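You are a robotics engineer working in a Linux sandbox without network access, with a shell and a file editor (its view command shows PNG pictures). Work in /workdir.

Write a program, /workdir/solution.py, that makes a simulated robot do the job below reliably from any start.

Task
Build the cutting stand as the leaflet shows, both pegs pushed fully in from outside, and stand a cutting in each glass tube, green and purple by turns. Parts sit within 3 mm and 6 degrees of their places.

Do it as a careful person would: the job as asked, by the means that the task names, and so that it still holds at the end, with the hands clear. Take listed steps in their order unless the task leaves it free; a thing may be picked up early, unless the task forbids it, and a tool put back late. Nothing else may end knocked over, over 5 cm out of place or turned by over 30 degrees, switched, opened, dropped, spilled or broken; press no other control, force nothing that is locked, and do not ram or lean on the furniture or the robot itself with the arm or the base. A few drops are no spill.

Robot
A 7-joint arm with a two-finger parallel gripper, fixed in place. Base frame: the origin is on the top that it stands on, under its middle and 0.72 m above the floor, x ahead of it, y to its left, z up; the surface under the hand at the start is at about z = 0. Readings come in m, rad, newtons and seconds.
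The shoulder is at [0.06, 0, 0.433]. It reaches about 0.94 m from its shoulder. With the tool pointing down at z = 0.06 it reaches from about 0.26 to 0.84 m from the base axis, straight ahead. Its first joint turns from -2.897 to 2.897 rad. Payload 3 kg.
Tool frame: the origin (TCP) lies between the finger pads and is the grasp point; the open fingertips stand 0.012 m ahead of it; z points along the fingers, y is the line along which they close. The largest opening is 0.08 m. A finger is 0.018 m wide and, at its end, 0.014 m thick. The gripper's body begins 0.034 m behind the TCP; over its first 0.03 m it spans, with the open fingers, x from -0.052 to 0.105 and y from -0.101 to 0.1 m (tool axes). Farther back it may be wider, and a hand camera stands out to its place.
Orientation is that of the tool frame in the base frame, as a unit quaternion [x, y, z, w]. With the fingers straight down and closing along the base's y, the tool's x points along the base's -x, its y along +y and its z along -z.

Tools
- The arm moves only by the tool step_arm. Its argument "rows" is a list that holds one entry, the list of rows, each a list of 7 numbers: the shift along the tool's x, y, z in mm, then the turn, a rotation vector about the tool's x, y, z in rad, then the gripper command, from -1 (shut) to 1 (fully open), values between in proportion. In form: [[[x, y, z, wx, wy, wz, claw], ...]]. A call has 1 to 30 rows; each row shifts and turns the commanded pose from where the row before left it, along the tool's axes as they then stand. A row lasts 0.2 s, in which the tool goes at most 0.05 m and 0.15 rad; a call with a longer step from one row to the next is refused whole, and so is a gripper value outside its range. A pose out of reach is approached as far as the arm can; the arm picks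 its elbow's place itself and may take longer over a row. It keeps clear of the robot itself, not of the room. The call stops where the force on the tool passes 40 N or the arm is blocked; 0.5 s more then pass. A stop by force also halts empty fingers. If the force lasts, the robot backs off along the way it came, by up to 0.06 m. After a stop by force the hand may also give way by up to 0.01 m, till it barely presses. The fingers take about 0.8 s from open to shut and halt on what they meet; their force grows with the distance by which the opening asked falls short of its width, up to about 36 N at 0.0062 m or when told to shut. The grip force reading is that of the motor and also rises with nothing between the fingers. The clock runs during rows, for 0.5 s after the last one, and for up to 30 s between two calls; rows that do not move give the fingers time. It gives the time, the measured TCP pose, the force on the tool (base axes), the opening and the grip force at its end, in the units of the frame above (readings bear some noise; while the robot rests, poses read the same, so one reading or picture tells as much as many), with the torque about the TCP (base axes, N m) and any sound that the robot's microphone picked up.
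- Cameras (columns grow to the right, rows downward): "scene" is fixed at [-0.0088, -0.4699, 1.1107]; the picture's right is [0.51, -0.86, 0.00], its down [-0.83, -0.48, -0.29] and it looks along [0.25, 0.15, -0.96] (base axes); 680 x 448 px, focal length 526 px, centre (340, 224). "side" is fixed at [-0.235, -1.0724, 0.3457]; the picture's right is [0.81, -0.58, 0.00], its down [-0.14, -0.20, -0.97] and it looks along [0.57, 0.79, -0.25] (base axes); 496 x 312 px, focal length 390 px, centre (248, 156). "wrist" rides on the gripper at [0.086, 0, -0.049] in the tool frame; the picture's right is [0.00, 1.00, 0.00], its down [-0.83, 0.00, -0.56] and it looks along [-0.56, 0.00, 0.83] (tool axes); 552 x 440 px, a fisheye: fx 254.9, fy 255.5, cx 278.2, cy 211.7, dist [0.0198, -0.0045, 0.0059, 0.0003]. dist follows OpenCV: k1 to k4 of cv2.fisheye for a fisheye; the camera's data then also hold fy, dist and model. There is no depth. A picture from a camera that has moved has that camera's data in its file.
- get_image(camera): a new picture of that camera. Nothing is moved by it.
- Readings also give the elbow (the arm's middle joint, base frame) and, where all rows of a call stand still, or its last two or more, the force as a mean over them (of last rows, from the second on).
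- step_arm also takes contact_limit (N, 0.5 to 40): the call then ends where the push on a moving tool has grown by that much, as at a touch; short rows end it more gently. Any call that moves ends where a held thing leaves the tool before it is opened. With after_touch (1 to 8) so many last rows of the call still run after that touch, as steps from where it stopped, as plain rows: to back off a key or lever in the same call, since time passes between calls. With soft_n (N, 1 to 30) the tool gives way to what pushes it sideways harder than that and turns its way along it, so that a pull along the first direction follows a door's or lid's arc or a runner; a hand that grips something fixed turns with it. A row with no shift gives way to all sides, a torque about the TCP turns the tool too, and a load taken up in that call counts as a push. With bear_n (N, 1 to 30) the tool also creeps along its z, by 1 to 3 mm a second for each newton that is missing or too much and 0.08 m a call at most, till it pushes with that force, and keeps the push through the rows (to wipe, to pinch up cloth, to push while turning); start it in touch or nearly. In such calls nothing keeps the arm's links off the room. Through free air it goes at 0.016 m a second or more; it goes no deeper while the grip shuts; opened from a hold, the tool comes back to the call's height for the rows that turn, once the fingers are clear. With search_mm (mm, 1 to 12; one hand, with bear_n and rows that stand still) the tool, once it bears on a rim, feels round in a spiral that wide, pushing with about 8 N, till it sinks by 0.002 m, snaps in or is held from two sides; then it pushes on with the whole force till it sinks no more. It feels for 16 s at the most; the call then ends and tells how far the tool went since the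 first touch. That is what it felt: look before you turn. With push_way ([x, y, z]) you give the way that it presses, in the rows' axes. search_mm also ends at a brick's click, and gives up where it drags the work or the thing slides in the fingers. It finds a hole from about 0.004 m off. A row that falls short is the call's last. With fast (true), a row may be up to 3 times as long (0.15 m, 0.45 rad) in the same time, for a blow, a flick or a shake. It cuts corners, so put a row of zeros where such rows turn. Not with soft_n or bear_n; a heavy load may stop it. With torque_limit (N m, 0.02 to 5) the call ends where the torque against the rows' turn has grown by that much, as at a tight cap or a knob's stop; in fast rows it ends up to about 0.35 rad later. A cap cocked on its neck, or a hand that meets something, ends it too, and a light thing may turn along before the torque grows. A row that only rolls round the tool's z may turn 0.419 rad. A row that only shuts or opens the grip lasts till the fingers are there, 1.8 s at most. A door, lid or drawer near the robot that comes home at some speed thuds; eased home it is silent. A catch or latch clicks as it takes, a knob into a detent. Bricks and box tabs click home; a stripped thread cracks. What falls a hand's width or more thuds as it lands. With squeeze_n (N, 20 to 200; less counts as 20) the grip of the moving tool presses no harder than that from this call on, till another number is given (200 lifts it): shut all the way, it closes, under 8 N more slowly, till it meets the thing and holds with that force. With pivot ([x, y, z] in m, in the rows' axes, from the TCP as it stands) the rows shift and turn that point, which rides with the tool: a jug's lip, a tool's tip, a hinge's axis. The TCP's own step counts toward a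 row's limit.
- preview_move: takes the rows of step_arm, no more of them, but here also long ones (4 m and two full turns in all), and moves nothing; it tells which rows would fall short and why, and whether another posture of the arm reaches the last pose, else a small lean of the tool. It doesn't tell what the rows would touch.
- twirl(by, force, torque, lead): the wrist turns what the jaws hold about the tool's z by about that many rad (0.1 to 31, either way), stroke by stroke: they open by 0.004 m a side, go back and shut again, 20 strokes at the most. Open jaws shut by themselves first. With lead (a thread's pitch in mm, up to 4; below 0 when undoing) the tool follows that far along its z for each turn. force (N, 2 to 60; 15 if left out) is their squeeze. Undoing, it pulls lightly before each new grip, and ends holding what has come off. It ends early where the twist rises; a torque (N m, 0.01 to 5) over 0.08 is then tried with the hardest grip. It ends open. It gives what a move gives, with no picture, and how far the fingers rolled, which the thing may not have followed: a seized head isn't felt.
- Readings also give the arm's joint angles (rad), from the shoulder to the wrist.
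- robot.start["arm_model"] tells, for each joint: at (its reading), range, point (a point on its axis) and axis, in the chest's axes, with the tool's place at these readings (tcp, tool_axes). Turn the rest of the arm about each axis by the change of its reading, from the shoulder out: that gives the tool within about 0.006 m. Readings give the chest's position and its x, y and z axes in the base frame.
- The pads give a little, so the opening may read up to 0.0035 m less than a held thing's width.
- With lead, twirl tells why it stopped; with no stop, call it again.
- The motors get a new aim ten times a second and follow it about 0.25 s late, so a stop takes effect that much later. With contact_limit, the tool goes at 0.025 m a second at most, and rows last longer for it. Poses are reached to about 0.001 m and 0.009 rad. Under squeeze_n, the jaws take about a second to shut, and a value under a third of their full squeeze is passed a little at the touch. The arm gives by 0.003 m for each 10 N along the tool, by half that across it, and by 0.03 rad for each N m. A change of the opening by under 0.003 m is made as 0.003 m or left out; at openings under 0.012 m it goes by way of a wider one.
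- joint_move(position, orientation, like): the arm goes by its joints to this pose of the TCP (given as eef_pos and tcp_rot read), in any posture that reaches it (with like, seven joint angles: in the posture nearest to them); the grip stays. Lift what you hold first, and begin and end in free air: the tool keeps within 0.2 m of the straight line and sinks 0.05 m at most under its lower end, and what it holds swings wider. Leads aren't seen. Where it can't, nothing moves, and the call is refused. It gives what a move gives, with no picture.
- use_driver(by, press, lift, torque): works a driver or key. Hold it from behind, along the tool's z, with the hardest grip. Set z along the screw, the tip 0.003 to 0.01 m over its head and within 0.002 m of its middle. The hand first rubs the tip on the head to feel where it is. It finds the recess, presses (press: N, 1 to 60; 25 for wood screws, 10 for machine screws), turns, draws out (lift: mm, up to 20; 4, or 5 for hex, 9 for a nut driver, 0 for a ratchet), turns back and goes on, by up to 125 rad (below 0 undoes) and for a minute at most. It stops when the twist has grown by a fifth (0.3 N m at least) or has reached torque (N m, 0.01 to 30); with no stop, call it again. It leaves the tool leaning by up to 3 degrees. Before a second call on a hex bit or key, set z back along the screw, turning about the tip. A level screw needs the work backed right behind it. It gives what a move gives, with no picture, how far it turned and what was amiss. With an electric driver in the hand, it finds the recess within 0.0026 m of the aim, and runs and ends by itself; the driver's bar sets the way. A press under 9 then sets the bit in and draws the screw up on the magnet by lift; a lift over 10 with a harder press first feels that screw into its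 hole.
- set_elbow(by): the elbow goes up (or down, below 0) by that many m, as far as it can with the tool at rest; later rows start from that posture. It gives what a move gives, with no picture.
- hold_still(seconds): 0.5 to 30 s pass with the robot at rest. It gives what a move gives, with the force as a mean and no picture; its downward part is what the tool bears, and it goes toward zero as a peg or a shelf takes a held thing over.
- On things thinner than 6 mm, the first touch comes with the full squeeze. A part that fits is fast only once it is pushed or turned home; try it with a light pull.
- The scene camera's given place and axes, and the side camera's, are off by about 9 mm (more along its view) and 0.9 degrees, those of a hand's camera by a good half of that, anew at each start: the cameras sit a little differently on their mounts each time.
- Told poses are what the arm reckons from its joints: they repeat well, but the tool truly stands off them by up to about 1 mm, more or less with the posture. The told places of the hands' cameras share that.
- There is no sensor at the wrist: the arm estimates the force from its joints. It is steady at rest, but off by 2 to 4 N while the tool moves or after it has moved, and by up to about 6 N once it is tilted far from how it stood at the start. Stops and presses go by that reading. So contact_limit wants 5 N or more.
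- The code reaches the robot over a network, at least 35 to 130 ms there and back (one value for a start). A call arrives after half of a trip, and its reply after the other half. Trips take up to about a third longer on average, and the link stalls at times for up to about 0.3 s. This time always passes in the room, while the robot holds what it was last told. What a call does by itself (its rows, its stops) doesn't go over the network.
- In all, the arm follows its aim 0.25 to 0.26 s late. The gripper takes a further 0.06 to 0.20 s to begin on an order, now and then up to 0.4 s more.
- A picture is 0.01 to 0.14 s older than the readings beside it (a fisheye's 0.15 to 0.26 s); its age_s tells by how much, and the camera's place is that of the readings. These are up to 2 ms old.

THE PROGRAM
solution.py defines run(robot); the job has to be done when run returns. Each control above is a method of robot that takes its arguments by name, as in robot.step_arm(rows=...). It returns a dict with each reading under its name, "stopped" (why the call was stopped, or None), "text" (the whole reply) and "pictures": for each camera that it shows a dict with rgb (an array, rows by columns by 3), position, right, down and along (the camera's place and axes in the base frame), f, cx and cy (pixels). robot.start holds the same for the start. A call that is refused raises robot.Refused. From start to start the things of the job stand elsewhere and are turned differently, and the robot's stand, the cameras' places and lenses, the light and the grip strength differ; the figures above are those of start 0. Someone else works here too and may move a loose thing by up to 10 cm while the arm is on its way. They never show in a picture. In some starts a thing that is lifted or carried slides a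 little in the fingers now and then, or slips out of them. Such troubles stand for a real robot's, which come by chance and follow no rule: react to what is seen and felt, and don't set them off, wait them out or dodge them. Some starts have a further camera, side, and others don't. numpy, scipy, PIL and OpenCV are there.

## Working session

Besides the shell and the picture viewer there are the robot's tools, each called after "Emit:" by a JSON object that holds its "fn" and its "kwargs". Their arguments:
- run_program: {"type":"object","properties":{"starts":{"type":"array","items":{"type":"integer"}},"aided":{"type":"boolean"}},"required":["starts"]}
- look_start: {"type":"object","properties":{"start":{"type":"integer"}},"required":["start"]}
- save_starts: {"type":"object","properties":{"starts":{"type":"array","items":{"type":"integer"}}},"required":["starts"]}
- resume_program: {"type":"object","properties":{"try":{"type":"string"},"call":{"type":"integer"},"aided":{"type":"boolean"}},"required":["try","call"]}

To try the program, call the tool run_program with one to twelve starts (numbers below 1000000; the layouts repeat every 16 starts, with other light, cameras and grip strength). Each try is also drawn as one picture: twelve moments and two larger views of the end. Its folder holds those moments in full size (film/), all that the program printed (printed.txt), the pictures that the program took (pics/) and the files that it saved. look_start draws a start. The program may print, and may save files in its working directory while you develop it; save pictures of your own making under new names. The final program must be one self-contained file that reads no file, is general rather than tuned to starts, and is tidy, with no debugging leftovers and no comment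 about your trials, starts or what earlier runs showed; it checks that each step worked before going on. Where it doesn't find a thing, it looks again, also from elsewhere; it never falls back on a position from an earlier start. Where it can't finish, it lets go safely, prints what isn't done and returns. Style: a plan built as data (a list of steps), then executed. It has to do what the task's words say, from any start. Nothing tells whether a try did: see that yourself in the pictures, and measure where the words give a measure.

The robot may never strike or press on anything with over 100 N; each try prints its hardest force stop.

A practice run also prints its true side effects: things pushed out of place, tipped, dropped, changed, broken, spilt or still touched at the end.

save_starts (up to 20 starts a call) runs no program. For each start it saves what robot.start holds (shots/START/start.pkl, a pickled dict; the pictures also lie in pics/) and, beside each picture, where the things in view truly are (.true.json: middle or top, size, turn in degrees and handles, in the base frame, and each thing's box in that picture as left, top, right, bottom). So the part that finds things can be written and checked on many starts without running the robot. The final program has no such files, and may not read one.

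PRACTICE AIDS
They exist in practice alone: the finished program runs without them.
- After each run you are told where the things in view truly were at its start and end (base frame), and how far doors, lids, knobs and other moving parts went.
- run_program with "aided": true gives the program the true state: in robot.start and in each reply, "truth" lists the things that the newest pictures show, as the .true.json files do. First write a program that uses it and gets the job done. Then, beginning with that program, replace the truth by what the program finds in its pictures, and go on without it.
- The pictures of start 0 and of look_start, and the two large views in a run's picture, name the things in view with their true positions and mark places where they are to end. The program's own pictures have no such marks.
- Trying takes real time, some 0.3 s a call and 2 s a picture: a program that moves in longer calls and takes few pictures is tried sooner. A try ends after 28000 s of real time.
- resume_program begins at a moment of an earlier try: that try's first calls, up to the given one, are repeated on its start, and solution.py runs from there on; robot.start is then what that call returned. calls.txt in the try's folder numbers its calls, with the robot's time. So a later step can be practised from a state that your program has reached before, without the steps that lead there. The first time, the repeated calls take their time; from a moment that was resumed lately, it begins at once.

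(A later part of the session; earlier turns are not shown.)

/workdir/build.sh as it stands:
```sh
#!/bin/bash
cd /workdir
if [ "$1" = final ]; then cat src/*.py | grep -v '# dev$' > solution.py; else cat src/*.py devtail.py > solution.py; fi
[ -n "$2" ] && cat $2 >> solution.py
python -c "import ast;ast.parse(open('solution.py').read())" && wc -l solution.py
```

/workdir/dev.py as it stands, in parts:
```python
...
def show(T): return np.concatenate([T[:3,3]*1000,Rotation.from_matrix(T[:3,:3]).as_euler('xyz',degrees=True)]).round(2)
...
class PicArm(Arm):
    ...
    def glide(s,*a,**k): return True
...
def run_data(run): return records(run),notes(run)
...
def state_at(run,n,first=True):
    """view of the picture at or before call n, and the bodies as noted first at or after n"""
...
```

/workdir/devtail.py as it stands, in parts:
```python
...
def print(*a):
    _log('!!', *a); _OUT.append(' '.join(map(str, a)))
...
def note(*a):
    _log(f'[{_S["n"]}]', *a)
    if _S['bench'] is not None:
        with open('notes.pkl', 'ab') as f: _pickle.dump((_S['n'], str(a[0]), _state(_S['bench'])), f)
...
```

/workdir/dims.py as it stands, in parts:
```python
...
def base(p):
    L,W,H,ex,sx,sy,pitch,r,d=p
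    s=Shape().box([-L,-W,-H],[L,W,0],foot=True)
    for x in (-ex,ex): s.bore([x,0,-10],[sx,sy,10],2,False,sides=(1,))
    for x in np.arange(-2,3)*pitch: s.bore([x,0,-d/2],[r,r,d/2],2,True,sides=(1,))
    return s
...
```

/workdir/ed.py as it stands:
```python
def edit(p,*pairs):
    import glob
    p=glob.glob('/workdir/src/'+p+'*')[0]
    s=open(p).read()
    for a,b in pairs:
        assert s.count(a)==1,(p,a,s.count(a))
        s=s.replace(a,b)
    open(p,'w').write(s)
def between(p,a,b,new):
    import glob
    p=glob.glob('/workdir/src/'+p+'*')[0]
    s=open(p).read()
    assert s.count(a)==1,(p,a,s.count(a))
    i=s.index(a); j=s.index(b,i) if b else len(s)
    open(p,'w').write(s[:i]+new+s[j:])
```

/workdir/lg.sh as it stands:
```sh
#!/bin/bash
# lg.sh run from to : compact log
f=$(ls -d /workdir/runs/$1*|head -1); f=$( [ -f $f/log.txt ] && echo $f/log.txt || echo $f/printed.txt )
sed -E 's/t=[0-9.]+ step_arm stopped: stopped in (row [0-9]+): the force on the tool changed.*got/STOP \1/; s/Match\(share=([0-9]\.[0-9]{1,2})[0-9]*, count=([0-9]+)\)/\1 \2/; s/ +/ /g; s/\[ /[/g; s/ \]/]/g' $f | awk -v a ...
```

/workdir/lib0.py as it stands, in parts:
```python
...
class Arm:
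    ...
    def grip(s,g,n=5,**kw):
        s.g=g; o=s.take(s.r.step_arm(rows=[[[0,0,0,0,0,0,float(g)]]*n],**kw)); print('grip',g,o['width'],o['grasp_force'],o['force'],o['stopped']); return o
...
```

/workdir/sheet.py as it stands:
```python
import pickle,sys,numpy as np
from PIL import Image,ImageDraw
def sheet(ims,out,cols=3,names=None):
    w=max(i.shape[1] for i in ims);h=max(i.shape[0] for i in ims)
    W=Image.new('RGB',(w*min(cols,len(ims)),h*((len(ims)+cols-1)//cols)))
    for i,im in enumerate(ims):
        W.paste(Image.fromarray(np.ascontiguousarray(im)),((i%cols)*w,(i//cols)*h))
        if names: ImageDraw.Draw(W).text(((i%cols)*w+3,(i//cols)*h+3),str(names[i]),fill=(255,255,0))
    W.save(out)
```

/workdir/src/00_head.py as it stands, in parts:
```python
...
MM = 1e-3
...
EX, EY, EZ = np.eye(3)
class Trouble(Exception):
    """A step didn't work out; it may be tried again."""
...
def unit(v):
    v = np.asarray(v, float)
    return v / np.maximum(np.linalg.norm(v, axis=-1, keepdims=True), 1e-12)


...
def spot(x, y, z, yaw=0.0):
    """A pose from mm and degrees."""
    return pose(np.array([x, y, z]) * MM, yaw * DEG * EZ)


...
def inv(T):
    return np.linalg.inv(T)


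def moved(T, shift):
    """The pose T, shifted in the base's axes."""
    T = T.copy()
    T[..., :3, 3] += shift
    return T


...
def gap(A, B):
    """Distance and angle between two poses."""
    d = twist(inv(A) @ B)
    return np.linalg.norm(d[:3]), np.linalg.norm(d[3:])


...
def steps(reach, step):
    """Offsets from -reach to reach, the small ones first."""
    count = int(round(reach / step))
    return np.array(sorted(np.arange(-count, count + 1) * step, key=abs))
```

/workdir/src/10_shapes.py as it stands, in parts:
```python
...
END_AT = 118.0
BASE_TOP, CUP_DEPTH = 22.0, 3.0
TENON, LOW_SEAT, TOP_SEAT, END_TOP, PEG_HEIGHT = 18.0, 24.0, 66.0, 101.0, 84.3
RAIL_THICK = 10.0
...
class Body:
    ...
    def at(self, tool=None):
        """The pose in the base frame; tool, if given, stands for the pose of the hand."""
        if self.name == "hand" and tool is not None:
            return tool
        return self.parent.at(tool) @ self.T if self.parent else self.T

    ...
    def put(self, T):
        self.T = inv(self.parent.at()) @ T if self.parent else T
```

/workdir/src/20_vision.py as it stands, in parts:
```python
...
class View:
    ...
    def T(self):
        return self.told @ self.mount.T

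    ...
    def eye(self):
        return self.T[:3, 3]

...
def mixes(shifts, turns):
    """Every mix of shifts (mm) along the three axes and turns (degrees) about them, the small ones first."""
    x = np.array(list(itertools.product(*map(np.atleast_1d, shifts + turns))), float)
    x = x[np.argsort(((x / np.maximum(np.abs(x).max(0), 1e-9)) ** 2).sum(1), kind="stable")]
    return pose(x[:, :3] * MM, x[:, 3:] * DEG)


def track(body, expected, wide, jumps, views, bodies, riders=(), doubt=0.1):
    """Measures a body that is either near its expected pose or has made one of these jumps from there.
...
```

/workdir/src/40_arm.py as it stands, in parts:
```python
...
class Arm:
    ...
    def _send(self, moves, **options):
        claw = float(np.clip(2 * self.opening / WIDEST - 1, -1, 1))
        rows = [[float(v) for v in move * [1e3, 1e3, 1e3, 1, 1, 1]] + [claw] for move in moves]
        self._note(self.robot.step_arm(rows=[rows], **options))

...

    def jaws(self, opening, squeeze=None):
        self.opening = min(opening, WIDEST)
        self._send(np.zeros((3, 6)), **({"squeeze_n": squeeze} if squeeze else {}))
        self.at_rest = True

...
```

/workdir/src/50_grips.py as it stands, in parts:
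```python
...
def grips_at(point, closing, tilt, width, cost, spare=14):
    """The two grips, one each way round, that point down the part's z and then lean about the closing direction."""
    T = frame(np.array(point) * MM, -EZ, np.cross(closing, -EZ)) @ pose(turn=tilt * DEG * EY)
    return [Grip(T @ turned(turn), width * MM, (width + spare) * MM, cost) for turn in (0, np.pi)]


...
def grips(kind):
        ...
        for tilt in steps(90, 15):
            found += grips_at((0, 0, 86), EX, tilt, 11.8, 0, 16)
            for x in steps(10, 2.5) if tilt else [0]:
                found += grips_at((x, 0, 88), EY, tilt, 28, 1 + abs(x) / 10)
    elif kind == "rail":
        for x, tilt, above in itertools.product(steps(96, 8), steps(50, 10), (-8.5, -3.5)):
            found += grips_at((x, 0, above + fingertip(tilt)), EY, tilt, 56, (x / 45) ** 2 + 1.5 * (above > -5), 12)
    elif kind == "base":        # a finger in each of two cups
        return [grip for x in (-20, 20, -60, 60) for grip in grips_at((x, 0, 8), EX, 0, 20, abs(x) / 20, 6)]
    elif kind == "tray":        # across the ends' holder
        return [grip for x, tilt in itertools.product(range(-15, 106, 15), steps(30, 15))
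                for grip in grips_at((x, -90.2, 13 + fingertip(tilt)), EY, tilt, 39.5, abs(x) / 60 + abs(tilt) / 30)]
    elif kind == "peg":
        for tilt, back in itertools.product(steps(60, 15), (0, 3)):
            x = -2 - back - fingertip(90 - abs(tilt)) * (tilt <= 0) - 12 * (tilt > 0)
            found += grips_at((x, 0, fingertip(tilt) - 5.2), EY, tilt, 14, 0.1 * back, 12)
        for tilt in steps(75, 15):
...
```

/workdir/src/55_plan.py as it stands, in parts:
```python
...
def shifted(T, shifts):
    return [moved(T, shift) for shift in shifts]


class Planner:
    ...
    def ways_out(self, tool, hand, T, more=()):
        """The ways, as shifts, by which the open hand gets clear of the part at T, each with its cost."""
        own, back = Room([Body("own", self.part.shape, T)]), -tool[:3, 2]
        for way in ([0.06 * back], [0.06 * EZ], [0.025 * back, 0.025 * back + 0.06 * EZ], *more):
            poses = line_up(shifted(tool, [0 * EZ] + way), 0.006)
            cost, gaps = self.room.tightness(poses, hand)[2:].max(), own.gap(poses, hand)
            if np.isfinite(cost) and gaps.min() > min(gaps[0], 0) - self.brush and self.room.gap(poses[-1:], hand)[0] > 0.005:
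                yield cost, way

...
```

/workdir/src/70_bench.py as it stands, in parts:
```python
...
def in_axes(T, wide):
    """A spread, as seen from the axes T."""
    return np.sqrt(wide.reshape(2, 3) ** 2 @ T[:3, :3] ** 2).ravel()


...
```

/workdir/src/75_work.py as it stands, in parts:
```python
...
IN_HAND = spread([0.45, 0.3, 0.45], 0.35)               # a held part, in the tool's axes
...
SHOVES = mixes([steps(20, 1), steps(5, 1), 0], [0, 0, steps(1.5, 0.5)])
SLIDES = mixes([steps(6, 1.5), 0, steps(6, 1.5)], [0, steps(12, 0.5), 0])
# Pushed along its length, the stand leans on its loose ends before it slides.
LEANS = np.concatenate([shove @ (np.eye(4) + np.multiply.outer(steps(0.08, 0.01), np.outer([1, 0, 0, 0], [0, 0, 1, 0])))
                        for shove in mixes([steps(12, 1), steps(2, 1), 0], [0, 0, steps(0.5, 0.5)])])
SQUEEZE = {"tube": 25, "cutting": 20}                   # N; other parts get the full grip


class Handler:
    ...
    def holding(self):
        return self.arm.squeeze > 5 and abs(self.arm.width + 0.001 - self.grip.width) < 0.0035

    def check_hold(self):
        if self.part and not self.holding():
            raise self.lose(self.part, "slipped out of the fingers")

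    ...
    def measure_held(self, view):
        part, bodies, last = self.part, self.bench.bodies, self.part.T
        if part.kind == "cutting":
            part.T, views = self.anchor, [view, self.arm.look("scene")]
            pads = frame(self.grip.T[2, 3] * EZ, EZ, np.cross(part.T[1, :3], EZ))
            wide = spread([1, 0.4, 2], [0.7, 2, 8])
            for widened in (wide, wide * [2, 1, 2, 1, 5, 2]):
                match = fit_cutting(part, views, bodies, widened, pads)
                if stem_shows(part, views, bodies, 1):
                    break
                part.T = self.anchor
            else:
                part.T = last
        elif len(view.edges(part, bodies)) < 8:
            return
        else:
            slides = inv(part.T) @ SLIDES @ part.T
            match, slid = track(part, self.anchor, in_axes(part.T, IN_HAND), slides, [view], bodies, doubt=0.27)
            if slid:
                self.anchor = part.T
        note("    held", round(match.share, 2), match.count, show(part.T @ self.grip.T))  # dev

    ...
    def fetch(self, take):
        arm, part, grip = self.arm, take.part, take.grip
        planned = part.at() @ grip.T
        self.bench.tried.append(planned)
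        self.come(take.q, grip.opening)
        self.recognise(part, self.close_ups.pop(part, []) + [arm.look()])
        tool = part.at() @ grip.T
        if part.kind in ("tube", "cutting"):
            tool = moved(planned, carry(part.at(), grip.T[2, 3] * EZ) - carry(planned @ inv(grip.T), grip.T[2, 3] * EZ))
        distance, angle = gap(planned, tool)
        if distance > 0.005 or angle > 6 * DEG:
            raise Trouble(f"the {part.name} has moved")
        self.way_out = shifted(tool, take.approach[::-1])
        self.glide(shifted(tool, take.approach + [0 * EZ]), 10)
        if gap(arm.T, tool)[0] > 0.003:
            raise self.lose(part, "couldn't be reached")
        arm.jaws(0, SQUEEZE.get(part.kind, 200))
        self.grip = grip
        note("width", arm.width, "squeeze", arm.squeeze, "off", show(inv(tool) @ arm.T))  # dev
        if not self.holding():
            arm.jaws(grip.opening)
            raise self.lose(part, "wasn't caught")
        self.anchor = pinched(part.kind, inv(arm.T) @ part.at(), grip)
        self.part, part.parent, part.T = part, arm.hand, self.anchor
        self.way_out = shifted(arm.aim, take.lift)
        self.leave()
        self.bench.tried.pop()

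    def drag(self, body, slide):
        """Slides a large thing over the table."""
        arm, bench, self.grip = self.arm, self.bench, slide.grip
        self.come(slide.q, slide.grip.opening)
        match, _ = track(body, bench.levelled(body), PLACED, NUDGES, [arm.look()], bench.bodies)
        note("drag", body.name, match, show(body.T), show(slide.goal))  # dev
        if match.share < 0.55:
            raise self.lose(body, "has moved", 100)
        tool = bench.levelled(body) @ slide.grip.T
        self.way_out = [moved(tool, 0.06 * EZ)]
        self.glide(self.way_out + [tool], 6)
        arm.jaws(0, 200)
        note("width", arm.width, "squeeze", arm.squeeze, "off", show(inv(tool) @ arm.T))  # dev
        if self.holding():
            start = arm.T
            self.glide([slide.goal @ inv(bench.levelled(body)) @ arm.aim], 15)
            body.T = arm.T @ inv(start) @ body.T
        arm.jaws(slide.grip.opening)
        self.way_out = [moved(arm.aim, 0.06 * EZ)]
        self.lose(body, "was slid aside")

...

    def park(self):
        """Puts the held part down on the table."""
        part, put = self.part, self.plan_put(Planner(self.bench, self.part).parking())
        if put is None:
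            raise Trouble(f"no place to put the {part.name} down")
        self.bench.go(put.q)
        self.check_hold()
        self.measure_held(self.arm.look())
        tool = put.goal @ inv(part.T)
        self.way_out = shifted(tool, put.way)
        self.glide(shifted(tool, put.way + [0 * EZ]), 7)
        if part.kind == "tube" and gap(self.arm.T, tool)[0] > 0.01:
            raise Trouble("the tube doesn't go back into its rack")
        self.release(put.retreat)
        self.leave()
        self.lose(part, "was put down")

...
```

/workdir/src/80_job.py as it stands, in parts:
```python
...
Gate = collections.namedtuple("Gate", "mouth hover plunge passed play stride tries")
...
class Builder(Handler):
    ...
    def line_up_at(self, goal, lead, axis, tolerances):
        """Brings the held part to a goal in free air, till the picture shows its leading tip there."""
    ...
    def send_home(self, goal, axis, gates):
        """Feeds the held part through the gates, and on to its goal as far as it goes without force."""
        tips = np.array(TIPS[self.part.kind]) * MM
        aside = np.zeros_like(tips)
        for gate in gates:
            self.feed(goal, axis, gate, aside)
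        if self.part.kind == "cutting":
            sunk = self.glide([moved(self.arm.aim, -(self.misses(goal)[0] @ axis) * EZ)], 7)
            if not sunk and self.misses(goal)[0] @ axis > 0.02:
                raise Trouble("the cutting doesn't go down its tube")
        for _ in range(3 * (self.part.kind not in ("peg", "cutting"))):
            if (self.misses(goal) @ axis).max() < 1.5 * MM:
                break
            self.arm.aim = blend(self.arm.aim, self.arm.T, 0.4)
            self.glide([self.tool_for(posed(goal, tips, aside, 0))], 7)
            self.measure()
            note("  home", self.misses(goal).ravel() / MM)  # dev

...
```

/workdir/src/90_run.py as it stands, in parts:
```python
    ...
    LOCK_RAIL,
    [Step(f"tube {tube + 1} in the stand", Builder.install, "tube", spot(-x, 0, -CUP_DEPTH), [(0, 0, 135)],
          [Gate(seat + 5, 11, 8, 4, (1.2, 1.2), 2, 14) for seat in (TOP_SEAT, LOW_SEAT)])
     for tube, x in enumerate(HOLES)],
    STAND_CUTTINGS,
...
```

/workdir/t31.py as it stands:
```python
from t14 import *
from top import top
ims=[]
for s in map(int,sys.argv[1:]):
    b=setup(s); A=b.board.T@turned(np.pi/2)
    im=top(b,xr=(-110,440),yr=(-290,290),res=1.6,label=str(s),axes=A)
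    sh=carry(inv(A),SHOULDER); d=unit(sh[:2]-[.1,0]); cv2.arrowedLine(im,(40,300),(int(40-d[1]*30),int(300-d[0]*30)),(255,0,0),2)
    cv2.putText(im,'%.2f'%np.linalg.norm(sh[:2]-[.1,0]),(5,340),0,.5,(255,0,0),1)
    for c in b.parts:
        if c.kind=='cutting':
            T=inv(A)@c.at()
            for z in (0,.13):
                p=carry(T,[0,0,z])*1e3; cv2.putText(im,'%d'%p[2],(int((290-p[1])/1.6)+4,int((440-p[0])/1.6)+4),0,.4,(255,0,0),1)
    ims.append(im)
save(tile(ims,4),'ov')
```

```bash
cd /workdir && cat t14.py t24.py top.py dev.py mkres.py; ls runs | tr '\n' ' '; ls shots | tr '\n' ' '
```

```text
from dev import *
def setup(s):
    b,views=surveyed(s)
    if (b.base.T[:2,0]@b.base.T[:2,3])<0: b.base.T=b.base.T@turned(np.pi)
    for col,T in pickle.load(open(f'v/cut{s}.pkl','rb'))[:]:
        if sum(p.colour==col for p in b.parts)<(3 if col=='green' else 2):
            k=Body(col+' cutting',cutting_shape(),T,kind='cutting',colour=col); b.parts.append(k); b.bodies.append(k)
    return b
tl=lambda X:round(np.degrees(np.arccos(-X[2,2])))
def dry(b,quiet=False,upto=None):
    w=Builder(b)
    for step in [x for st in PLAN[:-1] for x in st if x.part]:
        t=time.time()
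        if step.action is Builder.make_room:
            body=getattr(b,step.part); sl=Planner(b,body).elbow_room(b.levelled(body),step.place)
            if sl: print('  ',step.text,show(inv(body.T)@sl.goal)[[0,1,5]],show(sl.grip.T),round(sl.cost,1),round(time.time()-t,1)); body.T=sl.goal
            continue
        if upto and step.part.endswith(upto): break
        loose=[p for p in b.parts if p.name==step.part and p not in w.homes]
        seat=seat_of(step,loose[0].kind,b.base.T); tag=''; put=None
        for k in range(3):
            try: r,direct=w.choose(loose,seat)
            except Trouble: r=None; break
            p=r.part
            if direct: put=Planner(b,p).best_put([r.grip],seat)[1]; break
            pl=Planner(b,p); pp=pl.best_put([r.grip],pl.parking())[1]; tag+=f'PARK({r.cost:.1f}) '; p.parent=None; p.T=pp.goal
        if not put: print('  ',step.text,tag,'NONE',round(time.time()-t,1)); p=loose[0]; p.parent=b.base; p.T=step.place; w.homes[p]=p.T; continue
        if tag or not quiet or r.cost>8: print('  ',step.text,tag,round(r.cost,1),'grip',(r.grip.T[:3,3]*1e3).round(),round(r.grip.width*1e3),'tilt',tl(p.at()@r.grip.T),tl(put.goal@r.grip.T),'cam',(put.goal@r.grip.T)[2,0].round(1),'lift',len(r.lift),'put',round(put.cost,1),show(inv(b.base.T)@put.goal)[[2,5]],round(time.time()-t,1),'s',flush=True)
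        p.parent=b.base; p.put(put.goal)
        if p.kind=='cutting': p.T[2,3]=-.001
        w.homes[p]=p.T
        if p.kind=='peg':
            axis=unit(step.way[-1]); start=[.018*axis+h*EZ for h in (.035,0)]
            push,put=Planner(b,p).best_put(pushes(),Seat(lambda grip: ([b.base.T @ step.place], [0.0]), list(start @ b.base.T[:3, :3].T)))
            if not quiet or not put or put.cost>5: print('   press',put and (round(put.cost,1),tl(push.T),round(yaw_of(push.T)/DEG)))
if __name__=='__main__':
  for s in map(int,sys.argv[1:]):
    b=setup(s); print('start',s); dry(b)
from dev import *
def bench_at(run,n):
    L,N=run_data(run); st=[x for x in N if x[0]<=n][-1][2]
    m=n
    while isinstance(L[m][2],str) or 'eef_pos' not in L[m][2]: m-=1
    class R: start=dict(L[m][2]); Refused=Trouble
    R.start['pictures']=L[0][2]['pictures']
    arm=Arm(R); arm.first={c:View(p,arm.mounts[c],toolof(L[0][2]),.08) for c,p in L[0][2]['pictures'].items()}
    bench=Bench(arm); w=Builder(bench)
    for k,T in st['mounts'].items(): arm.mounts[k].T=T
    pool=[bench.board,bench.tray,bench.base,bench.leaflet,bench.counter]+bench.parts+bench.bodies
    by={'hand':arm.hand,'board':bench.board,'tray':bench.tray,'base':bench.base,None:None}
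    every=[]; bench.bodies=[]
    for (name,kind,col,W,T,par),known in zip(st['bodies'],st['known']):
        c=[b for b in pool if b.name==name]
        if c: b=c[0]; pool.remove(b)
        else: b=Body(name,cutting_shape(),kind=kind,colour=col); bench.parts.append(b)
        b.T,b.parent=T,by[par]; every.append(b)
        if known: bench.bodies.append(b)
        if par=='hand': w.part=b
    arm.opening=st['opening']; w.anchor=st['anchor']; w.way_out=st['way_out']
    if st['grip']: w.grip=Grip(*st['grip'])
    for k,T in st['homes']: w.homes[every[k]]=T
    return w
if __name__=='__main__':
    w=bench_at('013_start4',574); b=w.bench; L,_=run_data('013_start4')
    for n in range(568,575): print(n,show(toolof(L[n][2])),np.array(L[n][2]['joint angles']),L[n][2]['stopped'])
    q=np.array(L[569][2]['joint angles']); room=b.room(); loads=b.loads()
    print(show(forward(q)[0]), room.arm_gap(q[None],loads), room.load_gap(forward(q[None])[0],loads))
    step=PLAN[5][3]; put=w.plan_put(seat_of(step,'tube',b.base.T)); print(put.q, show(forward(put.q)[0]))
    print(room.arm_gap(put.q[None],loads), room.load_gap(forward(put.q[None])[0],loads))
    print(list(itertools.islice(room.routes(q,put.q,loads),2)))
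from dev import *
def top(b,extra=(),xr=(-250,900),yr=(-750,750),res=3.2,label='',axes=np.eye(4)):
    W,H=int((yr[1]-yr[0])/res),int((xr[1]-xr[0])/res); im=np.full((H,W,3),235,np.uint8)
    px=lambda p:np.stack([(yr[1]-p[...,1]*1e3)/res,(xr[1]-p[...,0]*1e3)/res],-1)
    cols={'mounting':(90,90,90),'leaflet':(200,200,255),'counter':(150,130,110),'tray':(190,190,150),'board':(210,180,130),'base':(120,70,30),'rail':(160,100,40),'end':(230,120,0),'peg':(255,0,0),'tube':(0,180,255),'hand':(0,0,0)}
    items=[]
    for x in list(b.bodies)+list(extra):
        if x.kind=='table': continue
        for m,a,h in zip(*placed((inv(axes)@x.at())[None],x.shape)):
            c=m+(np.array(list(itertools.product((-1,1),repeat=3)))*h)@a.T
            items.append((c[:,2].max() if x.kind not in('leaflet','counter') else -1,c,x))
    for z,c,x in sorted(items,key=lambda e:e[0]):
        hull=cv2.convexHull((px(c)*16).clip(-1e6,1e6).astype(np.int32)); col=cols.get(x.kind,(0,160,0) if x.colour=='green' else (160,0,160))
        if x.kind!='hand': cv2.fillPoly(im,[hull],col,cv2.LINE_AA,4)
        cv2.polylines(im,[hull],True,(0,0,0) if x.kind!='hand' else (255,0,0),1,cv2.LINE_AA,4)
    cv2.putText(im,label,(5,20),0,.7,(255,0,0),2)
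    return im
if __name__=='__main__':
    from t14 import setup
    save(tile([top(setup(int(s)),label=s) for s in sys.argv[1:]],3),'ov')
import glob,pickle,sys,json,time
_src=''.join(open(f).read() for f in sorted(glob.glob('/workdir/src/*.py')))
exec(compile(_src,'solution_dev','exec'))
from sheet import sheet
from PIL import Image
np.set_printoptions(precision=3,suppress=True,linewidth=170)
def draw(view,bodies,others=(),zoom=2,gain=1.0,flip=True,crop=None):
    im=cv2.resize(np.clip(view.rgb*gain,0,255).astype(np.uint8),None,fx=zoom,fy=zoom,interpolation=cv2.INTER_CUBIC)
    for b in bodies:
        P=view.edges(b,list(bodies)+list(others))
        held=b.chain()[-1].name=='hand'
        if getattr(b,'colour',None) is not None:
            P=np.array([[0,0,z] for z in range(0,158,6)]+[[0,y,132] for y in (-34,-22,-10,10,22,34)])*MM
            P=np.repeat(carry(b.at(view.tool),P)[:,None],5,1)
        if not len(P): continue
        uv=(view.project(P)+.5)*zoom-.5
        for u in uv[:,2]:
            if np.abs(u).max()<1e4: cv2.circle(im,tuple(int(x*16) for x in u),12 if zoom>1 else 6,(255,0,0) if held or getattr(b,'colour',None) else (0,255,0),-1,cv2.LINE_AA,4)
    if crop is not None: im=im[crop[1]*zoom:crop[3]*zoom,crop[0]*zoom:crop[2]*zoom]
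    return im[::-1,::-1] if flip and view.dist is not None else im
def toolof(o):
    T=pose(o['eef_pos']); T[:3,:3]=Rotation.from_quat(o['tcp_rot']).as_matrix(); return T
def P(x,y,z,yaw): return pose([x,y,z],[0,0,yaw*DEG])
def show(T): return np.concatenate([T[:3,3]*1000,Rotation.from_matrix(T[:3,:3]).as_euler('xyz',degrees=True)]).round(2)
def orth(view,T,xr,yr,res,grid=10,gain=1.0):
    """plane z=0 of pose T; ranges in mm; y up"""
    from PIL import ImageDraw
    xs=np.arange(xr[0],xr[1],res);ys=np.arange(yr[1],yr[0],-res)
    X,Y=np.meshgrid(xs,ys)
    uv=view.project(carry(T,np.stack([X,Y,0*X],-1)*MM)).astype(np.float32)
    im=np.clip(cv2.remap(view.rgb,uv[...,0],uv[...,1],cv2.INTER_CUBIC)*gain,0,255).astype(np.uint8)
    if grid:
        I=Image.fromarray(im);D=ImageDraw.Draw(I,'RGBA')
        for x in np.arange(np.ceil(xr[0]/grid)*grid,xr[1],grid):
            c=(x-xr[0])/res; D.line([(c,0),(c,len(ys))],fill=(0,255,255,45)); D.text((c+1,0),f'{x:.0f}',fill=(255,255,0))
        for y in np.arange(np.ceil(yr[0]/grid)*grid,yr[1],grid):
            c=(yr[1]-y)/res; D.line([(0,c),(len(xs),c)],fill=(0,255,255,45)); D.text((0,c),f'{y:.0f}',fill=(255,255,0))
        im=np.array(I)
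    return im
def true_bodies(s):
    from util import truth
    t=truth(s); g=lambda n:[x for x in t if x['name']==n]
    out={}
    b=g('cutting stand base')[0]; out['base']=Body('base',base_shape(),P(*b['centre'][:2],.022,b['yaw']))
    lo=np.array(g('lower rail')[0]['centre']); 
    if g('top rail'): y=unit((np.array(g('top rail')[0]['centre'])-lo)*[1,1,0])
    else: y=unit((lo-np.array(b['centre']))*[1,1,0])
    yw=g('lower rail')[0]['yaw']
    if heading((yw+90)*DEG)@y<0: yw+=180
    T=P(lo[0],lo[1],0,yw); out['tray']=Body('tray',tray_shape(),T)
    out['low']=Body('low',rail_shape(40.6),T@pose([0,0,.02])); out['top']=Body('top',rail_shape(28.8),T@pose([0,.087,.02]))
    for k,x in enumerate((5,85)): out[f'end{k}']=Body('end',end_shape(),T@P(x*MM,-.09,.026,90))
    for k,x in enumerate((-112,-67)): out[f'peg{k}']=Body('peg',peg_shape(),T@P(x*MM,-.0926,.015,90))
    tb=np.array([x['centre'] for x in g('glass tube')]); c=tb.mean(0); x=unit(tb[-1]-tb[0])
    if x@(c-lo)<0: x=-x
    T=frame([c[0],c[1],0],EZ,x); out['board']=Body('board',board_shape(),T)
    for k in range(5):
        out[f'tube{k}']=Body('tube',tube_shape(),T@pose([(k-2)*.05,0,.008]))
    return out
def records(run):
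    f=open(sorted(glob.glob(f'/workdir/runs/{run}*/rec.pkl'))[0],'rb'); out=[]
    while True:
        try: out.append(pickle.load(f))
        except Exception: return out
class EndOfReplay(BaseException): pass
class Replay:
    class Refused(Exception): pass
    def __init__(s,run,stop=None):
        s.L=records(run); s.start=s.L[0][2]; s.n=0; s.stop=stop
    def __getattr__(s,name):
        def call(**kw):
            s.n+=1
            if s.n>=len(s.L) or (s.stop and s.n>s.stop): raise EndOfReplay()
            n,k,o=s.L[s.n]
            if n!=name: print('DIVERGED at',s.n,n,name); raise EndOfReplay()
            if isinstance(o,str): raise s.Refused(o)
            return o
        return call
RUNS={0:'005_start0',7:'005_start7',**{s:f'006_start{s}' for s in (1,2,3,4,5,6,8)},**{s:f'007_start{s}' for s in range(9,16)}}
class PicArm(Arm):
    """plays back only the pictures of a run"""
    def __init__(s,run):
        s.L=records(run)
        class R: start=s.L[0][2]; Refused=Trouble
        Arm.__init__(s,R)
        s.pics={c:[o for n,k,o in s.L[1:] if n=='get_image' and k['camera']==c] for c in ('wrist','scene')}
        s.prev={id(o):p for (_,_,p),(n,k,o) in zip(s.L,s.L[1:])}
    def glide(s,*a,**k): return True
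    def look(s,camera='wrist'):
        o=s.pics[camera].pop(0); r=o
        while 'eef_pos' not in r: r=s.prev[id(r)]
        s._note(r); v=s._view(camera,o['pictures'][camera]); s.hand.T=v.tool; return v
class PicBench(Bench):
    def look_at(s,*a,**k): return s.arm.look()
def surveyed(s):
    """bench with saved survey result and the survey's views"""
    b=PicBench(PicArm(RUNS[s])); a=b.arm
    T,M=pickle.load(open(f'/workdir/v/survey{s}.pkl','rb'))
    for n in T: getattr(b,n).T=T[n]
    for k in M: a.mounts[k].T=M[k]
    for x in (b.board,b.tray,b.base): b.bodies+=b.group(x)
    b.bodies+=[b.leaflet,b.counter]; b.counter.ride(None)
    views=[a.look() for _ in range(len(a.pics['wrist']))]
    a.look('scene'); views.append(a.look('scene'))
    return b,views
def tile(ims,cols):
    h=max(i.shape[0] for i in ims); w=max(i.shape[1] for i in ims)
    out=np.zeros((h*-(-len(ims)//cols),w*cols,3),np.uint8)
    for k,i in enumerate(ims): out[k//cols*h:k//cols*h+i.shape[0],k%cols*w:k%cols*w+i.shape[1]]=i
    return out
def save(im,name): Image.fromarray(np.ascontiguousarray(im)).save(f'/workdir/v/{name}.png')
def note(*a): pass
SHAPES={'table':table_shape,'mounting':mounting_shape,'board':board_shape,'tray':tray_shape,'base':base_shape,'leaflet':leaflet_shape,'counter':counter_shape,
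 'lower rail':lambda:rail_shape(40.6),'top rail':lambda:rail_shape(28.8),'end':end_shape,'peg':peg_shape,'tube':tube_shape,'green cutting':cutting_shape,'purple cutting':cutting_shape}
def notes(run):
    f=open(sorted(glob.glob(f'/workdir/runs/{run}*/notes.pkl'))[0],'rb'); out=[]
    while True:
        try: out.append(pickle.load(f))
        except Exception: return out
@functools.lru_cache(2)
def run_data(run): return records(run),notes(run)
def view_at(run,n,mounts):
    L,_=run_data(run)
    while L[n][0]!='get_image': n-=1
    m=n
    while isinstance(L[m][2],str) or 'eef_pos' not in L[m][2]: m-=1
    cam=L[n][1]['camera']; mt=Mount(); mt.T=mounts.get(cam,np.eye(4))
    return View(L[n][2]['pictures'][cam],mt,toolof(L[m][2]),round(L[m][2]['width'],3))
def state_at(run,n,first=True):
    """view of the picture at or before call n, and the bodies as noted first at or after n"""
    L,N=run_data(run); c=[x for x in N if x[0]>=n]; st=c[0][2] if first else [x for x in c if x[0]==c[0][0]][-1][2]
    v=view_at(run,n,st['mounts']); hand=Body('hand',None,v.tool); B=[]
    for name,kind,col,W,T,par in st['bodies']:
        if name not in SHAPES: continue
        b=Body(name,SHAPES[name](),W,kind=kind,colour=col); b.par=par
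        if par=='hand': b.parent=hand; b.T=T
        B.append(b)
    for b in B:
        if b.par and b.par!='hand': b.ride([x for x in B if x.name==b.par][0])
    return v,B
"""python mkres.py run n extra.py : dev build that restores the bench as noted at call n, then runs go(worker) of extra.py"""
import sys,pickle,base64,subprocess,glob
run,n,extra=sys.argv[1],int(sys.argv[2]),sys.argv[3]
f=open(sorted(glob.glob(f'/workdir/runs/{run}*/notes.pkl'))[0],'rb'); N=[]
while True:
    try: N.append(pickle.load(f))
    except Exception: break
st=[x for x in N if x[0]<=n][-1]
print('state from note',st[0],st[1])
code=f'''
import base64 as _b64
_STATE=_pickle.loads(_b64.b64decode({base64.b64encode(pickle.dumps(st[2]))!r}))
'''+open('/workdir/restore.py').read()+open(extra).read()
open('/tmp/extra_res.py','w').write(code)
subprocess.run(['/workdir/build.sh','dev','/tmp/extra_res.py'])
002_start0 003_start7 004_start0 005_start0 005_start7 006_start1 006_start2 006_start3 006_start4 006_start5 006_start6 006_start8 007_start10 007_start11 007_start12 007_start13 007_start14 007_start15 007_start9 008_start14 008_start3 008_start5 008_start7 009_start14 010_start14 011_start14 012_start14 013_start4 013_start5 013_start7 013_start9 014_start9 015_start12 015_start14 015_start4 015_start9 016_start14 016_start20 016_start25 016_start30 016_start9 017_start1 017_start12 017_start14 017_start4 017_start5 017_start7 017_start9 018_start0 018_start12 018_start4 018_start8 018_start9 019_start8 020_start9 021_start1 021_start12 021_start5 021_start9 022_start1 022_start12 022_start5 023_start17 023_start21 023_start9 0 1 10 11 12 13 14 15 2 3 4 5 6 7 8 9 
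```

```bash
cd /workdir && ./build.sh && python t31.py 2 6 11 3 10 13 15 0 && cat x3.py x4.py
```

```text
2529 solution.py
def go(w):
    arm=w.arm; r=arm.robot
    def state(tag):
        ok=w.measure()
        _bi.print(' ',tag,ok,'tip',carry(inv(w.base.T)@w.part.at(),np.zeros(3))/MM,'stand',show(w.base.T)[[0,1,5]],'held',show(w.part.T@w.grip.T)[[0,2,4]])
    state('start')
    G=inv(w.base.T)@w.part.at(); G=spot(0,0,0,np.round(yaw_of(G)/DEG)); G[:2,3]=[-HOLES[0]*MM,0]
    for dx,dy in ((1.5,0),(0,1.5),(-2.5,0),(0,-2.5),(2,2),(-1,-1)):
        _bi.print('offset',dx,dy)
        w.glide([w.tool_for(moved(G,np.array([dx,dy,75])*MM))])
        for k in range(3):
            t=_S['t']
            out=r.step_arm(rows=[[[0,0,0,0,0,0,-1]]*2],bear_n=8,search_mm=4,push_way=(arm.T[:3,:3].T@-EZ).tolist())
            arm._note(out); arm.aim=arm.T
            _bi.print(' ',round(out['time_s']-t,1),'s',str(out['stopped'])[:90].replace('the commanded',''))
            state(k)
            if (inv(w.base.T)@w.part.at())[2,3]<0.002: break
        z=(inv(w.base.T)@w.part.at())[2,3]
        w.glide([moved(arm.T,(0.08-z)*EZ)])
        state('out')
def _run(robot):
    w = Builder(Bench(Arm(robot))); arm, b = w.arm, w.bench
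    _S['bench'] = b; _S['worker'] = w
    b.survey()
    kinds = [1.0, 1.5, 2.0] * 3; k = int(robot.start['pictures']['scene']['f'] * 10) % 3
    for part in [p for p in b.parts if p.kind == 'cutting' and p in b.bodies]:
        try:
            w.tidy_up()
            def plan():
                pl = Planner(b, part); return pl.best_take(stem_grips(part), pl.parking())
            if plan() is None: continue
            w.examine(part); take = plan()
            if take is None: continue
            w.come(take.q, take.grip.opening)
            tool = part.at() @ take.grip.T
            w.way_out = shifted(tool, take.approach[::-1])
            w.glide(shifted(tool, take.approach + [0 * EZ]), 10)
            t = kinds[k]; k += 1; tr = []
            for _ in range(14):
                arm.jaws(t * MM); a = f'{arm.width*1000:.1f}/{arm.squeeze:.0f}'
                arm._send(np.zeros((3, 6)))
                tr.append(a + f'>{arm.squeeze:.0f}')
                arm.jaws(0.016)
            _bi.print(t, part.name[0], (carry(part.at(), [0, 0, .078]) * 1000).round(), ' '.join(tr[:9]))
            w.leave()
        except Trouble as e:
            _bi.print(e)
```

View /workdir/v/ov.png

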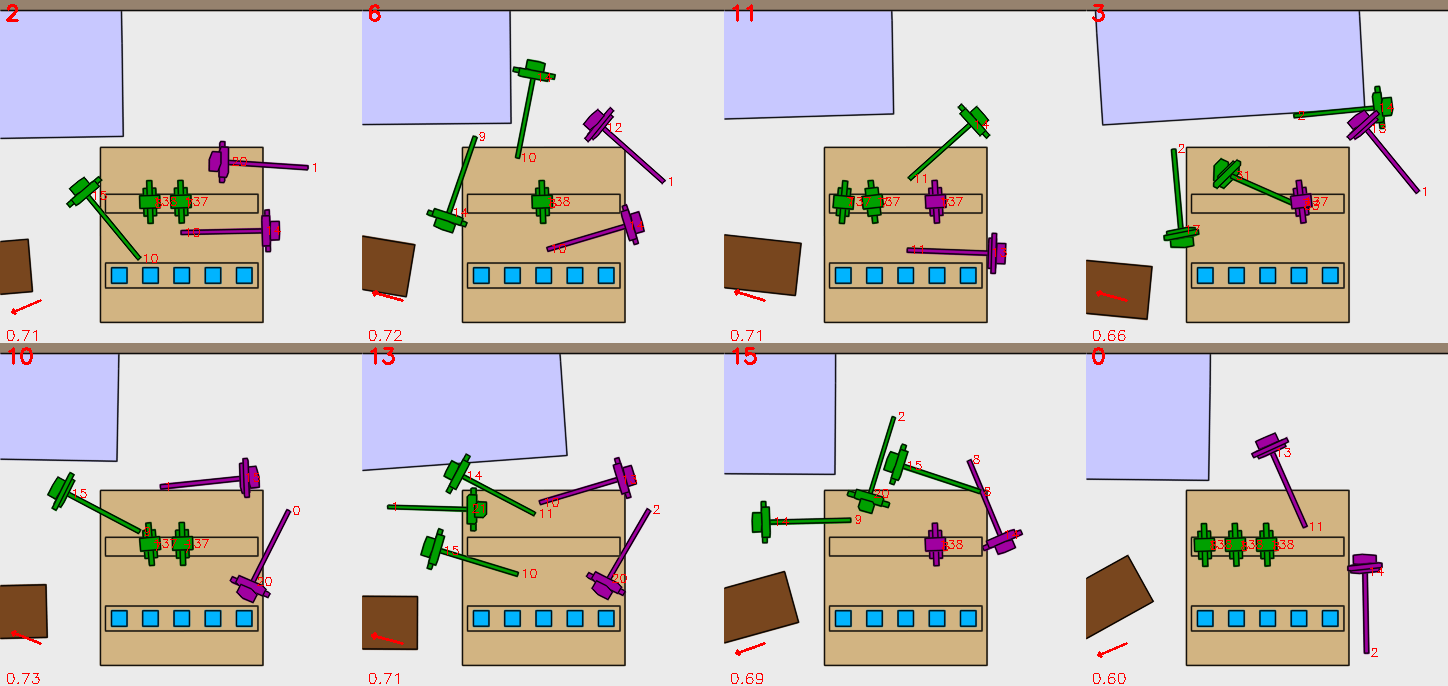

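```bash
cd /workdir && cp -r src src_018 && cat > /tmp/e1.py <<'EOF'
from ed import edit,between
edit('10',("BASE_TOP, CUP_DEPTH = 22.0, 3.0","BASE_TOP, CUP_DEPTH = 22.0, 4.0"))
edit('40',('''    def jaws(self, opening, squeeze=None):''','''    def feel(self, way):
        """Presses the held thing along a way and feels round for a hole, till it sinks no more."""
        self._send(np.zeros((2, 6)), bear_n=8, search_mm=4, push_way=(way @ self.T[:3, :3]).tolist())
        self.aim = self.T

    def jaws(self, opening, squeeze=None):'''))
edit('50',("grips_at((x, 0, 8), EX, 0, 20, abs(x) / 20, 6)","grips_at((x, 0, 8), EX, 0, 14, abs(x) / 20, 12)"))
edit('55',('''        for way in ([0.06 * back], [0.06 * EZ], [0.025 * back, 0.025 * back + 0.06 * EZ], *more):
''','''        if self.part.kind == "cutting" and T[2, 2] > 0.7:       # a rising hand would lift it by its leaves
            level = unit(back * [1, 1, 0])
            ways = [[0.06 * level], [0.045 * level, 0.045 * level + 0.06 * back], [0.045 * level, 0.045 * level + 0.07 * EZ]]
        else:
            ways = [[0.06 * back], [0.06 * EZ], [0.025 * back, 0.025 * back + 0.06 * EZ]]
        for way in (*ways, *more):
'''))
edit('75',
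('''SQUEEZE = {"tube": 25, "cutting": 20}                   # N; other parts get the full grip
''','''# The opening (m) and the squeeze (N) that a grip asks for. A stem is held by its give, as a shut grip would crush it.
CLASPS = collections.defaultdict(lambda: (0.0, 200), tube=(0.0, 25), cutting=(0.002, 200))
'''),
('''SLIDES = mixes([steps(6, 1.5), 0, steps(6, 1.5)], [0, steps(12, 0.5), 0])
''','''SLIDES = mixes([steps(6, 1.5), 0, steps(6, 1.5)], [0, steps(12, 0.5), 0])
FAR_SLIDES = mixes([steps(24, 2), 0, steps(24, 2)], [0, steps(30, 1.5), 0])
'''),
('''        return self.arm.squeeze > 5 and abs(self.arm.width + 0.001 - self.grip.width) < 0.0035
''','''        arm = self.arm
        return arm.squeeze > 3 and arm.width > arm.opening + 0.0007 and abs(arm.width + 0.001 - self.grip.width) < 0.0035
'''),
('''            slides = inv(part.T) @ SLIDES @ part.T
            match, slid = track(part, self.anchor, in_axes(part.T, IN_HAND), slides, [view], bodies, doubt=0.27)
            if slid:
                self.anchor = part.T
''','''            for slides, doubt in ((SLIDES, 0.27), (FAR_SLIDES, 0.2)):
                match, slid = track(part, self.anchor, in_axes(part.T, IN_HAND), inv(part.T) @ slides @ part.T, [view], bodies, (), doubt)
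                if slid:
                    self.anchor = part.T
                if match.share > 0.68:
                    break
'''),
("arm.jaws(0, SQUEEZE.get(part.kind, 200))","arm.jaws(*CLASPS[part.kind])"),
("        arm.jaws(0, 200)\n","        arm.jaws(*CLASPS[body.kind])\n"),
('''    def park(self):''','''    def sink(self, bottom):
        """Lowers the held tube to a height, and feels for the hole wherever it bears on a rim."""
        def short():
            return self.part.at()[2, 3] - bottom

        self.glide([moved(self.arm.aim, -(short() + 0.003) * EZ)], 7)
        stalls = 0
        for _ in range(5):
            before = short()
            note("  short", before / MM)  # dev
            if before < 0.002 or stalls == 2:
                break
            self.arm.feel(-EZ)
            self.check_hold()
            stalls += before - short() < 0.002
        if short() > 0.024:
            raise Trouble("the tube doesn't go in")

    def park(self):'''),
('''        self.glide(shifted(tool, put.way + [0 * EZ]), 7)
        if part.kind == "tube" and gap(self.arm.T, tool)[0] > 0.01:
            raise Trouble("the tube doesn't go back into its rack")
''','''        self.glide(self.way_out + [tool] * (part.kind != "tube"), 7)
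        if part.kind == "tube":
            self.sink(put.goal[2, 3])
'''))
edit('80',
('''        aside = np.zeros_like(tips)
        for gate in gates:
''','''        aside = np.zeros_like(tips)
        if self.part.kind == "tube":
            self.line_up_at(moved(goal, (CUP_DEPTH + TOP_SEAT + RAIL_THICK + 5) * MM * EZ), 0, axis, np.array([EX, EY]) / (0.6 * MM))
            self.sink((self.base.T @ goal)[2, 3])
            return
        for gate in gates:
'''))
edit('90',('''spot(-x, 0, -CUP_DEPTH), [(0, 0, 135)],
          [Gate(seat + 5, 11, 8, 4, (1.2, 1.2), 2, 14) for seat in (TOP_SEAT, LOW_SEAT)])
''','''spot(-x, 0, -CUP_DEPTH), [(0, 0, 135)], [])
'''))
EOF
PYTHONPATH=. python /tmp/e1.py && ./build.sh && ./lg.sh 018_start8 | grep -n "held\|===" | head -30
```

```text
2565 solution.py
1:[0] === step survey of the table t 0 cpu 1
2:[27] === step room round the base t 51.3 cpu 31
9:[56] === step end in the base t 113.9 cpu 34
14:[63] === step end in the base t 132.6 cpu 35
19:[76] held 0.86 66 [0.16 0.2 0.24 0.13 -0.16 -0.03]
24:[80] held 0.92 66 [0.1 0.18 0.25 0.11 -0.17 -0.02]
27:[82] held 0.92 64 [0.16 0.2 0.21 0.12 -0.14 -0.04]
31:[85] held 0.88 64 [0.17 0.16 0.17 0.08 -0.05 0.03]
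36:[88] === step end in the base t 160.7 cpu 37
40:[100] held 0.49 58 [-0.33 0.23 0.16 0.09 0.12 -0.01]
45:[104] held 0.57 58 [-0.08 0.23 0.64 0.07 0.1 0.08]
49:[107] held 0.55 58 [-0.04 0.23 0.47 0.09 0.08 0.01]
54:[109] held 0.55 58 [0.01 0.24 0.59 0.09 0.08 0.03]
58:[112] held 0.59 58 [-0.1 0.22 0.57 0.08 0.09 0.05]
68:[119] held 0.51 58 [-0.23 0.24 0.27 0.09 0.11 0.02]
72:[122] held 0.58 58 [-0.13 0.16 0.59 0.09 0.12 -0.05]
78:[125] held 0.54 58 [-0.11 0.23 0.17 0.1 0.09 -0.01]
82:[128] held 0.59 58 [-0.06 0.23 0.65 0.11 0.09 -0.04]
89:[132] held 0.5 58 [-0.34 0.18 0.29 0.08 0.14 -0.04]
96:[137] held 0.53 58 [-0.08 0.01 0.59 0. 0.11 0.01]
100:[140] held 0.54 58 [-0.12 0.04 0.61 0.02 0.12 -0.]
109:[146] held 0.43 58 [-0.21 0.31 0.22 0.13 0.08 0.01]
113:[149] held 0.56 58 [-0.13 0.18 0.67 0.06 0.13 0.08]
125:[158] held 0.52 58 [-0.21 0.08 0.39 0.06 0.12 -0.15]
129:[161] held 0.51 58 [-0.36 0.08 0.32 0.06 0.16 -0.12]
135:[164] held 0.5 58 [-0.28 0.12 0.35 0.02 0.14 0.11]
140:[167] held 0.51 58 [-0.11 0.2 0.21 0.06 0.07 0.09]
144:[170] held 0.54 58 [-0.36 0.07 0.11 0.03 0.13 0.01]
150:[173] held 0.47 58 [-0.04 0.21 0.23 0.08 0.06 0.03]
154:[176] held 0.49 58 [-0.04 0.05 0.4 0.03 0.08 0.01]
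```

```bash
cd /workdir && cat > t38.py <<'EOF'
from dev import *
for run in sys.argv[1:]:
    L,N=run_data(run); cnt=collections.Counter(); t0=time.time()
    for k,(n,tag,st) in enumerate(N):
        if tag.strip()!='held': continue
        v,B=state_at(run,n)
        p=[b for b in B if b.par=='hand']
        if not p or p[0].kind=='cutting': continue
        p=p[0]; cnt[p.kind]+=1
        if cnt[p.kind]%3: continue
        anchor=st['anchor']; T0=p.T
        m,_=track(p,anchor,in_axes(p.T,IN_HAND),np.eye(4)[None],[v],B,(),0.27)
        if m.share>0.68: continue
        p.T=T0
        m2,slid=track(p,anchor,in_axes(p.T,IN_HAND),inv(p.T)@FAR_SLIDES@p.T,[v],B,(),0.1)
        cnt['low '+p.kind]+=1
        if slid: print(run,n,p.name,round(m.share,2),m.count,'->',round(m2.share,2),m2.count,show(p.T@inv(T0))[[0,2,4]])
    print(run,dict(cnt),round(time.time()-t0))
EOF
timeout 550 python t38.py 018_start8 018_start4 018_start9 018_start12 017_start5 2>&1 | awk '!/start8 [12][0-9][0-9] end/ || NR%4==1' | head -60
```

```text
018_start8 104 end 0.57 58 -> 0.74 54 [ 8.22 17.27  1.44]
018_start8 149 end 0.56 58 -> 0.79 54 [10.78 13.33 -1.66]
018_start8 200 end 0.57 58 -> 0.8 54 [10.64 13.39 -1.58]
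018_start8 261 end 0.48 58 -> 0.81 52 [ 8.46 17.35  0.06]
018_start8 309 end 0.53 58 -> 0.73 58 [10.63 13.14 -1.66]
018_start8 319 end 0.54 58 -> 0.75 58 [10.67 13.43 -1.63]
018_start8 340 end 0.58 58 -> 0.77 54 [10.53 13.73 -1.53]
018_start8 356 end 0.47 58 -> 0.78 54 [ 7.88 17.84  1.55]
018_start8 365 end 0.52 58 -> 0.75 54 [ 8.46 17.73  1.39]
018_start8 382 end 0.56 58 -> 0.8 54 [ 8.39 17.74  1.38]
018_start8 391 end 0.53 58 -> 0.8 52 [ 7.99 17.63  1.56]
018_start8 408 end 0.51 58 -> 0.79 54 [ 8.15 17.55  1.45]
018_start8 417 end 0.57 58 -> 0.77 58 [10.75 13.28 -1.75]
018_start8 426 end 0.59 58 -> 0.77 54 [ 8.6  17.69  1.47]
018_start8 440 end 0.56 58 -> 0.86 54 [ 8.52 17.03 -0.12]
018_start8 452 end 0.49 58 -> 0.77 54 [ 8.2  17.74  1.41]
018_start8 473 end 0.5 58 -> 0.77 54 [ 8.35 18.19  1.44]
018_start8 486 end 0.4 58 -> 0.81 54 [ 7.98 17.71  1.46]
018_start8 494 end 0.56 58 -> 0.83 54 [ 8.09 18.11  1.36]
018_start8 502 end 0.49 58 -> 0.8 54 [ 8.13 17.56  1.41]
018_start8 516 end 0.46 58 -> 0.81 52 [ 8.23 17.85 -0.04]
018_start8 528 end 0.41 58 -> 0.82 54 [ 8.14 17.64  1.47]
018_start8 545 end 0.46 58 -> 0.79 54 [ 8.05 17.48  1.46]
018_start8 622 lower rail 0.6 78 -> 0.85 79 [ 0.01  0.25 -1.09]
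018_start8 633 lower rail 0.6 74 -> 0.82 73 [ 0.03 -0.48 -0.98]
018_start8 797 peg 0.27 14 -> 0.98 8 [-2.06 21.95  6.01]
018_start8 860 tube 0.67 37 -> 0.82 40 [ 1.16 -1.62 -1.2 ]
018_start8 {'end': 113, 'low end': 35, 'rail': 18, 'low rail': 2, 'peg': 18, 'low peg': 3, 'tube': 67, 'low tube': 7} 21
018_start4 162 top rail 0.57 118 -> 0.72 126 [-0.08  0.97  1.6 ]
018_start4 343 tube 0.58 21 -> 0.7 24 [ 0.81 -0.27 -0.16]
018_start4 423 tube 0.46 22 -> 0.61 17 [-11.52 -17.98   7.38]
018_start4 468 tube 0.6 40 -> 0.77 41 [ 1.18 -1.92 -1.42]
018_start4 476 tube 0.66 41 -> 0.77 41 [ 0.41 -2.23 -1.76]
018_start4 484 tube 0.57 41 -> 0.78 41 [ 0.46 -2.14 -1.6 ]
018_start4 492 tube 0.68 39 -> 0.88 42 [ 0.81 -2.04 -1.95]
018_start4 537 tube 0.68 40 -> 0.89 44 [ 1.12 -2.41 -3.36]
018_start4 545 tube 0.62 39 -> 0.77 41 [ 0.94 -2.31 -2.07]
018_start4 {'end': 9, 'rail': 24, 'low rail': 2, 'peg': 12, 'low peg': 2, 'tube': 145, 'low tube': 21} 13
018_start9 {'end': 9, 'rail': 21, 'peg': 8, 'low peg': 1, 'tube': 30, 'low tube': 1} 3
018_start12 52 end 0.55 61 -> 0.72 60 [ 5.74  9.64 -1.61]
018_start12 61 end 0.61 61 -> 0.77 53 [ 5.77  9.87 -1.58]
018_start12 129 lower rail 0.62 104 -> 0.76 104 [ 0.41 -0.3  -0.89]
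018_start12 136 lower rail 0.64 97 -> 0.8 97 [ 0.43 -0.24 -0.96]
018_start12 192 top rail 0.62 111 -> 0.86 104 [ 0.52 -0.43 -1.27]
018_start12 411 tube 0.61 51 -> 0.74 51 [ 0.59 -0.12  0.89]
018_start12 419 tube 0.54 51 -> 0.8 51 [ 0.73 -0.18  1.08]
018_start12 427 tube 0.54 47 -> 0.76 47 [ 0.92 -0.18  1.28]
018_start12 474 tube 0.64 50 -> 0.79 49 [ 0.54 -0.08  0.97]
018_start12 {'end': 11, 'low end': 2, 'rail': 35, 'low rail': 3, 'peg': 7, 'tube': 71, 'low tube': 8} 9
017_start5 {} 0
```

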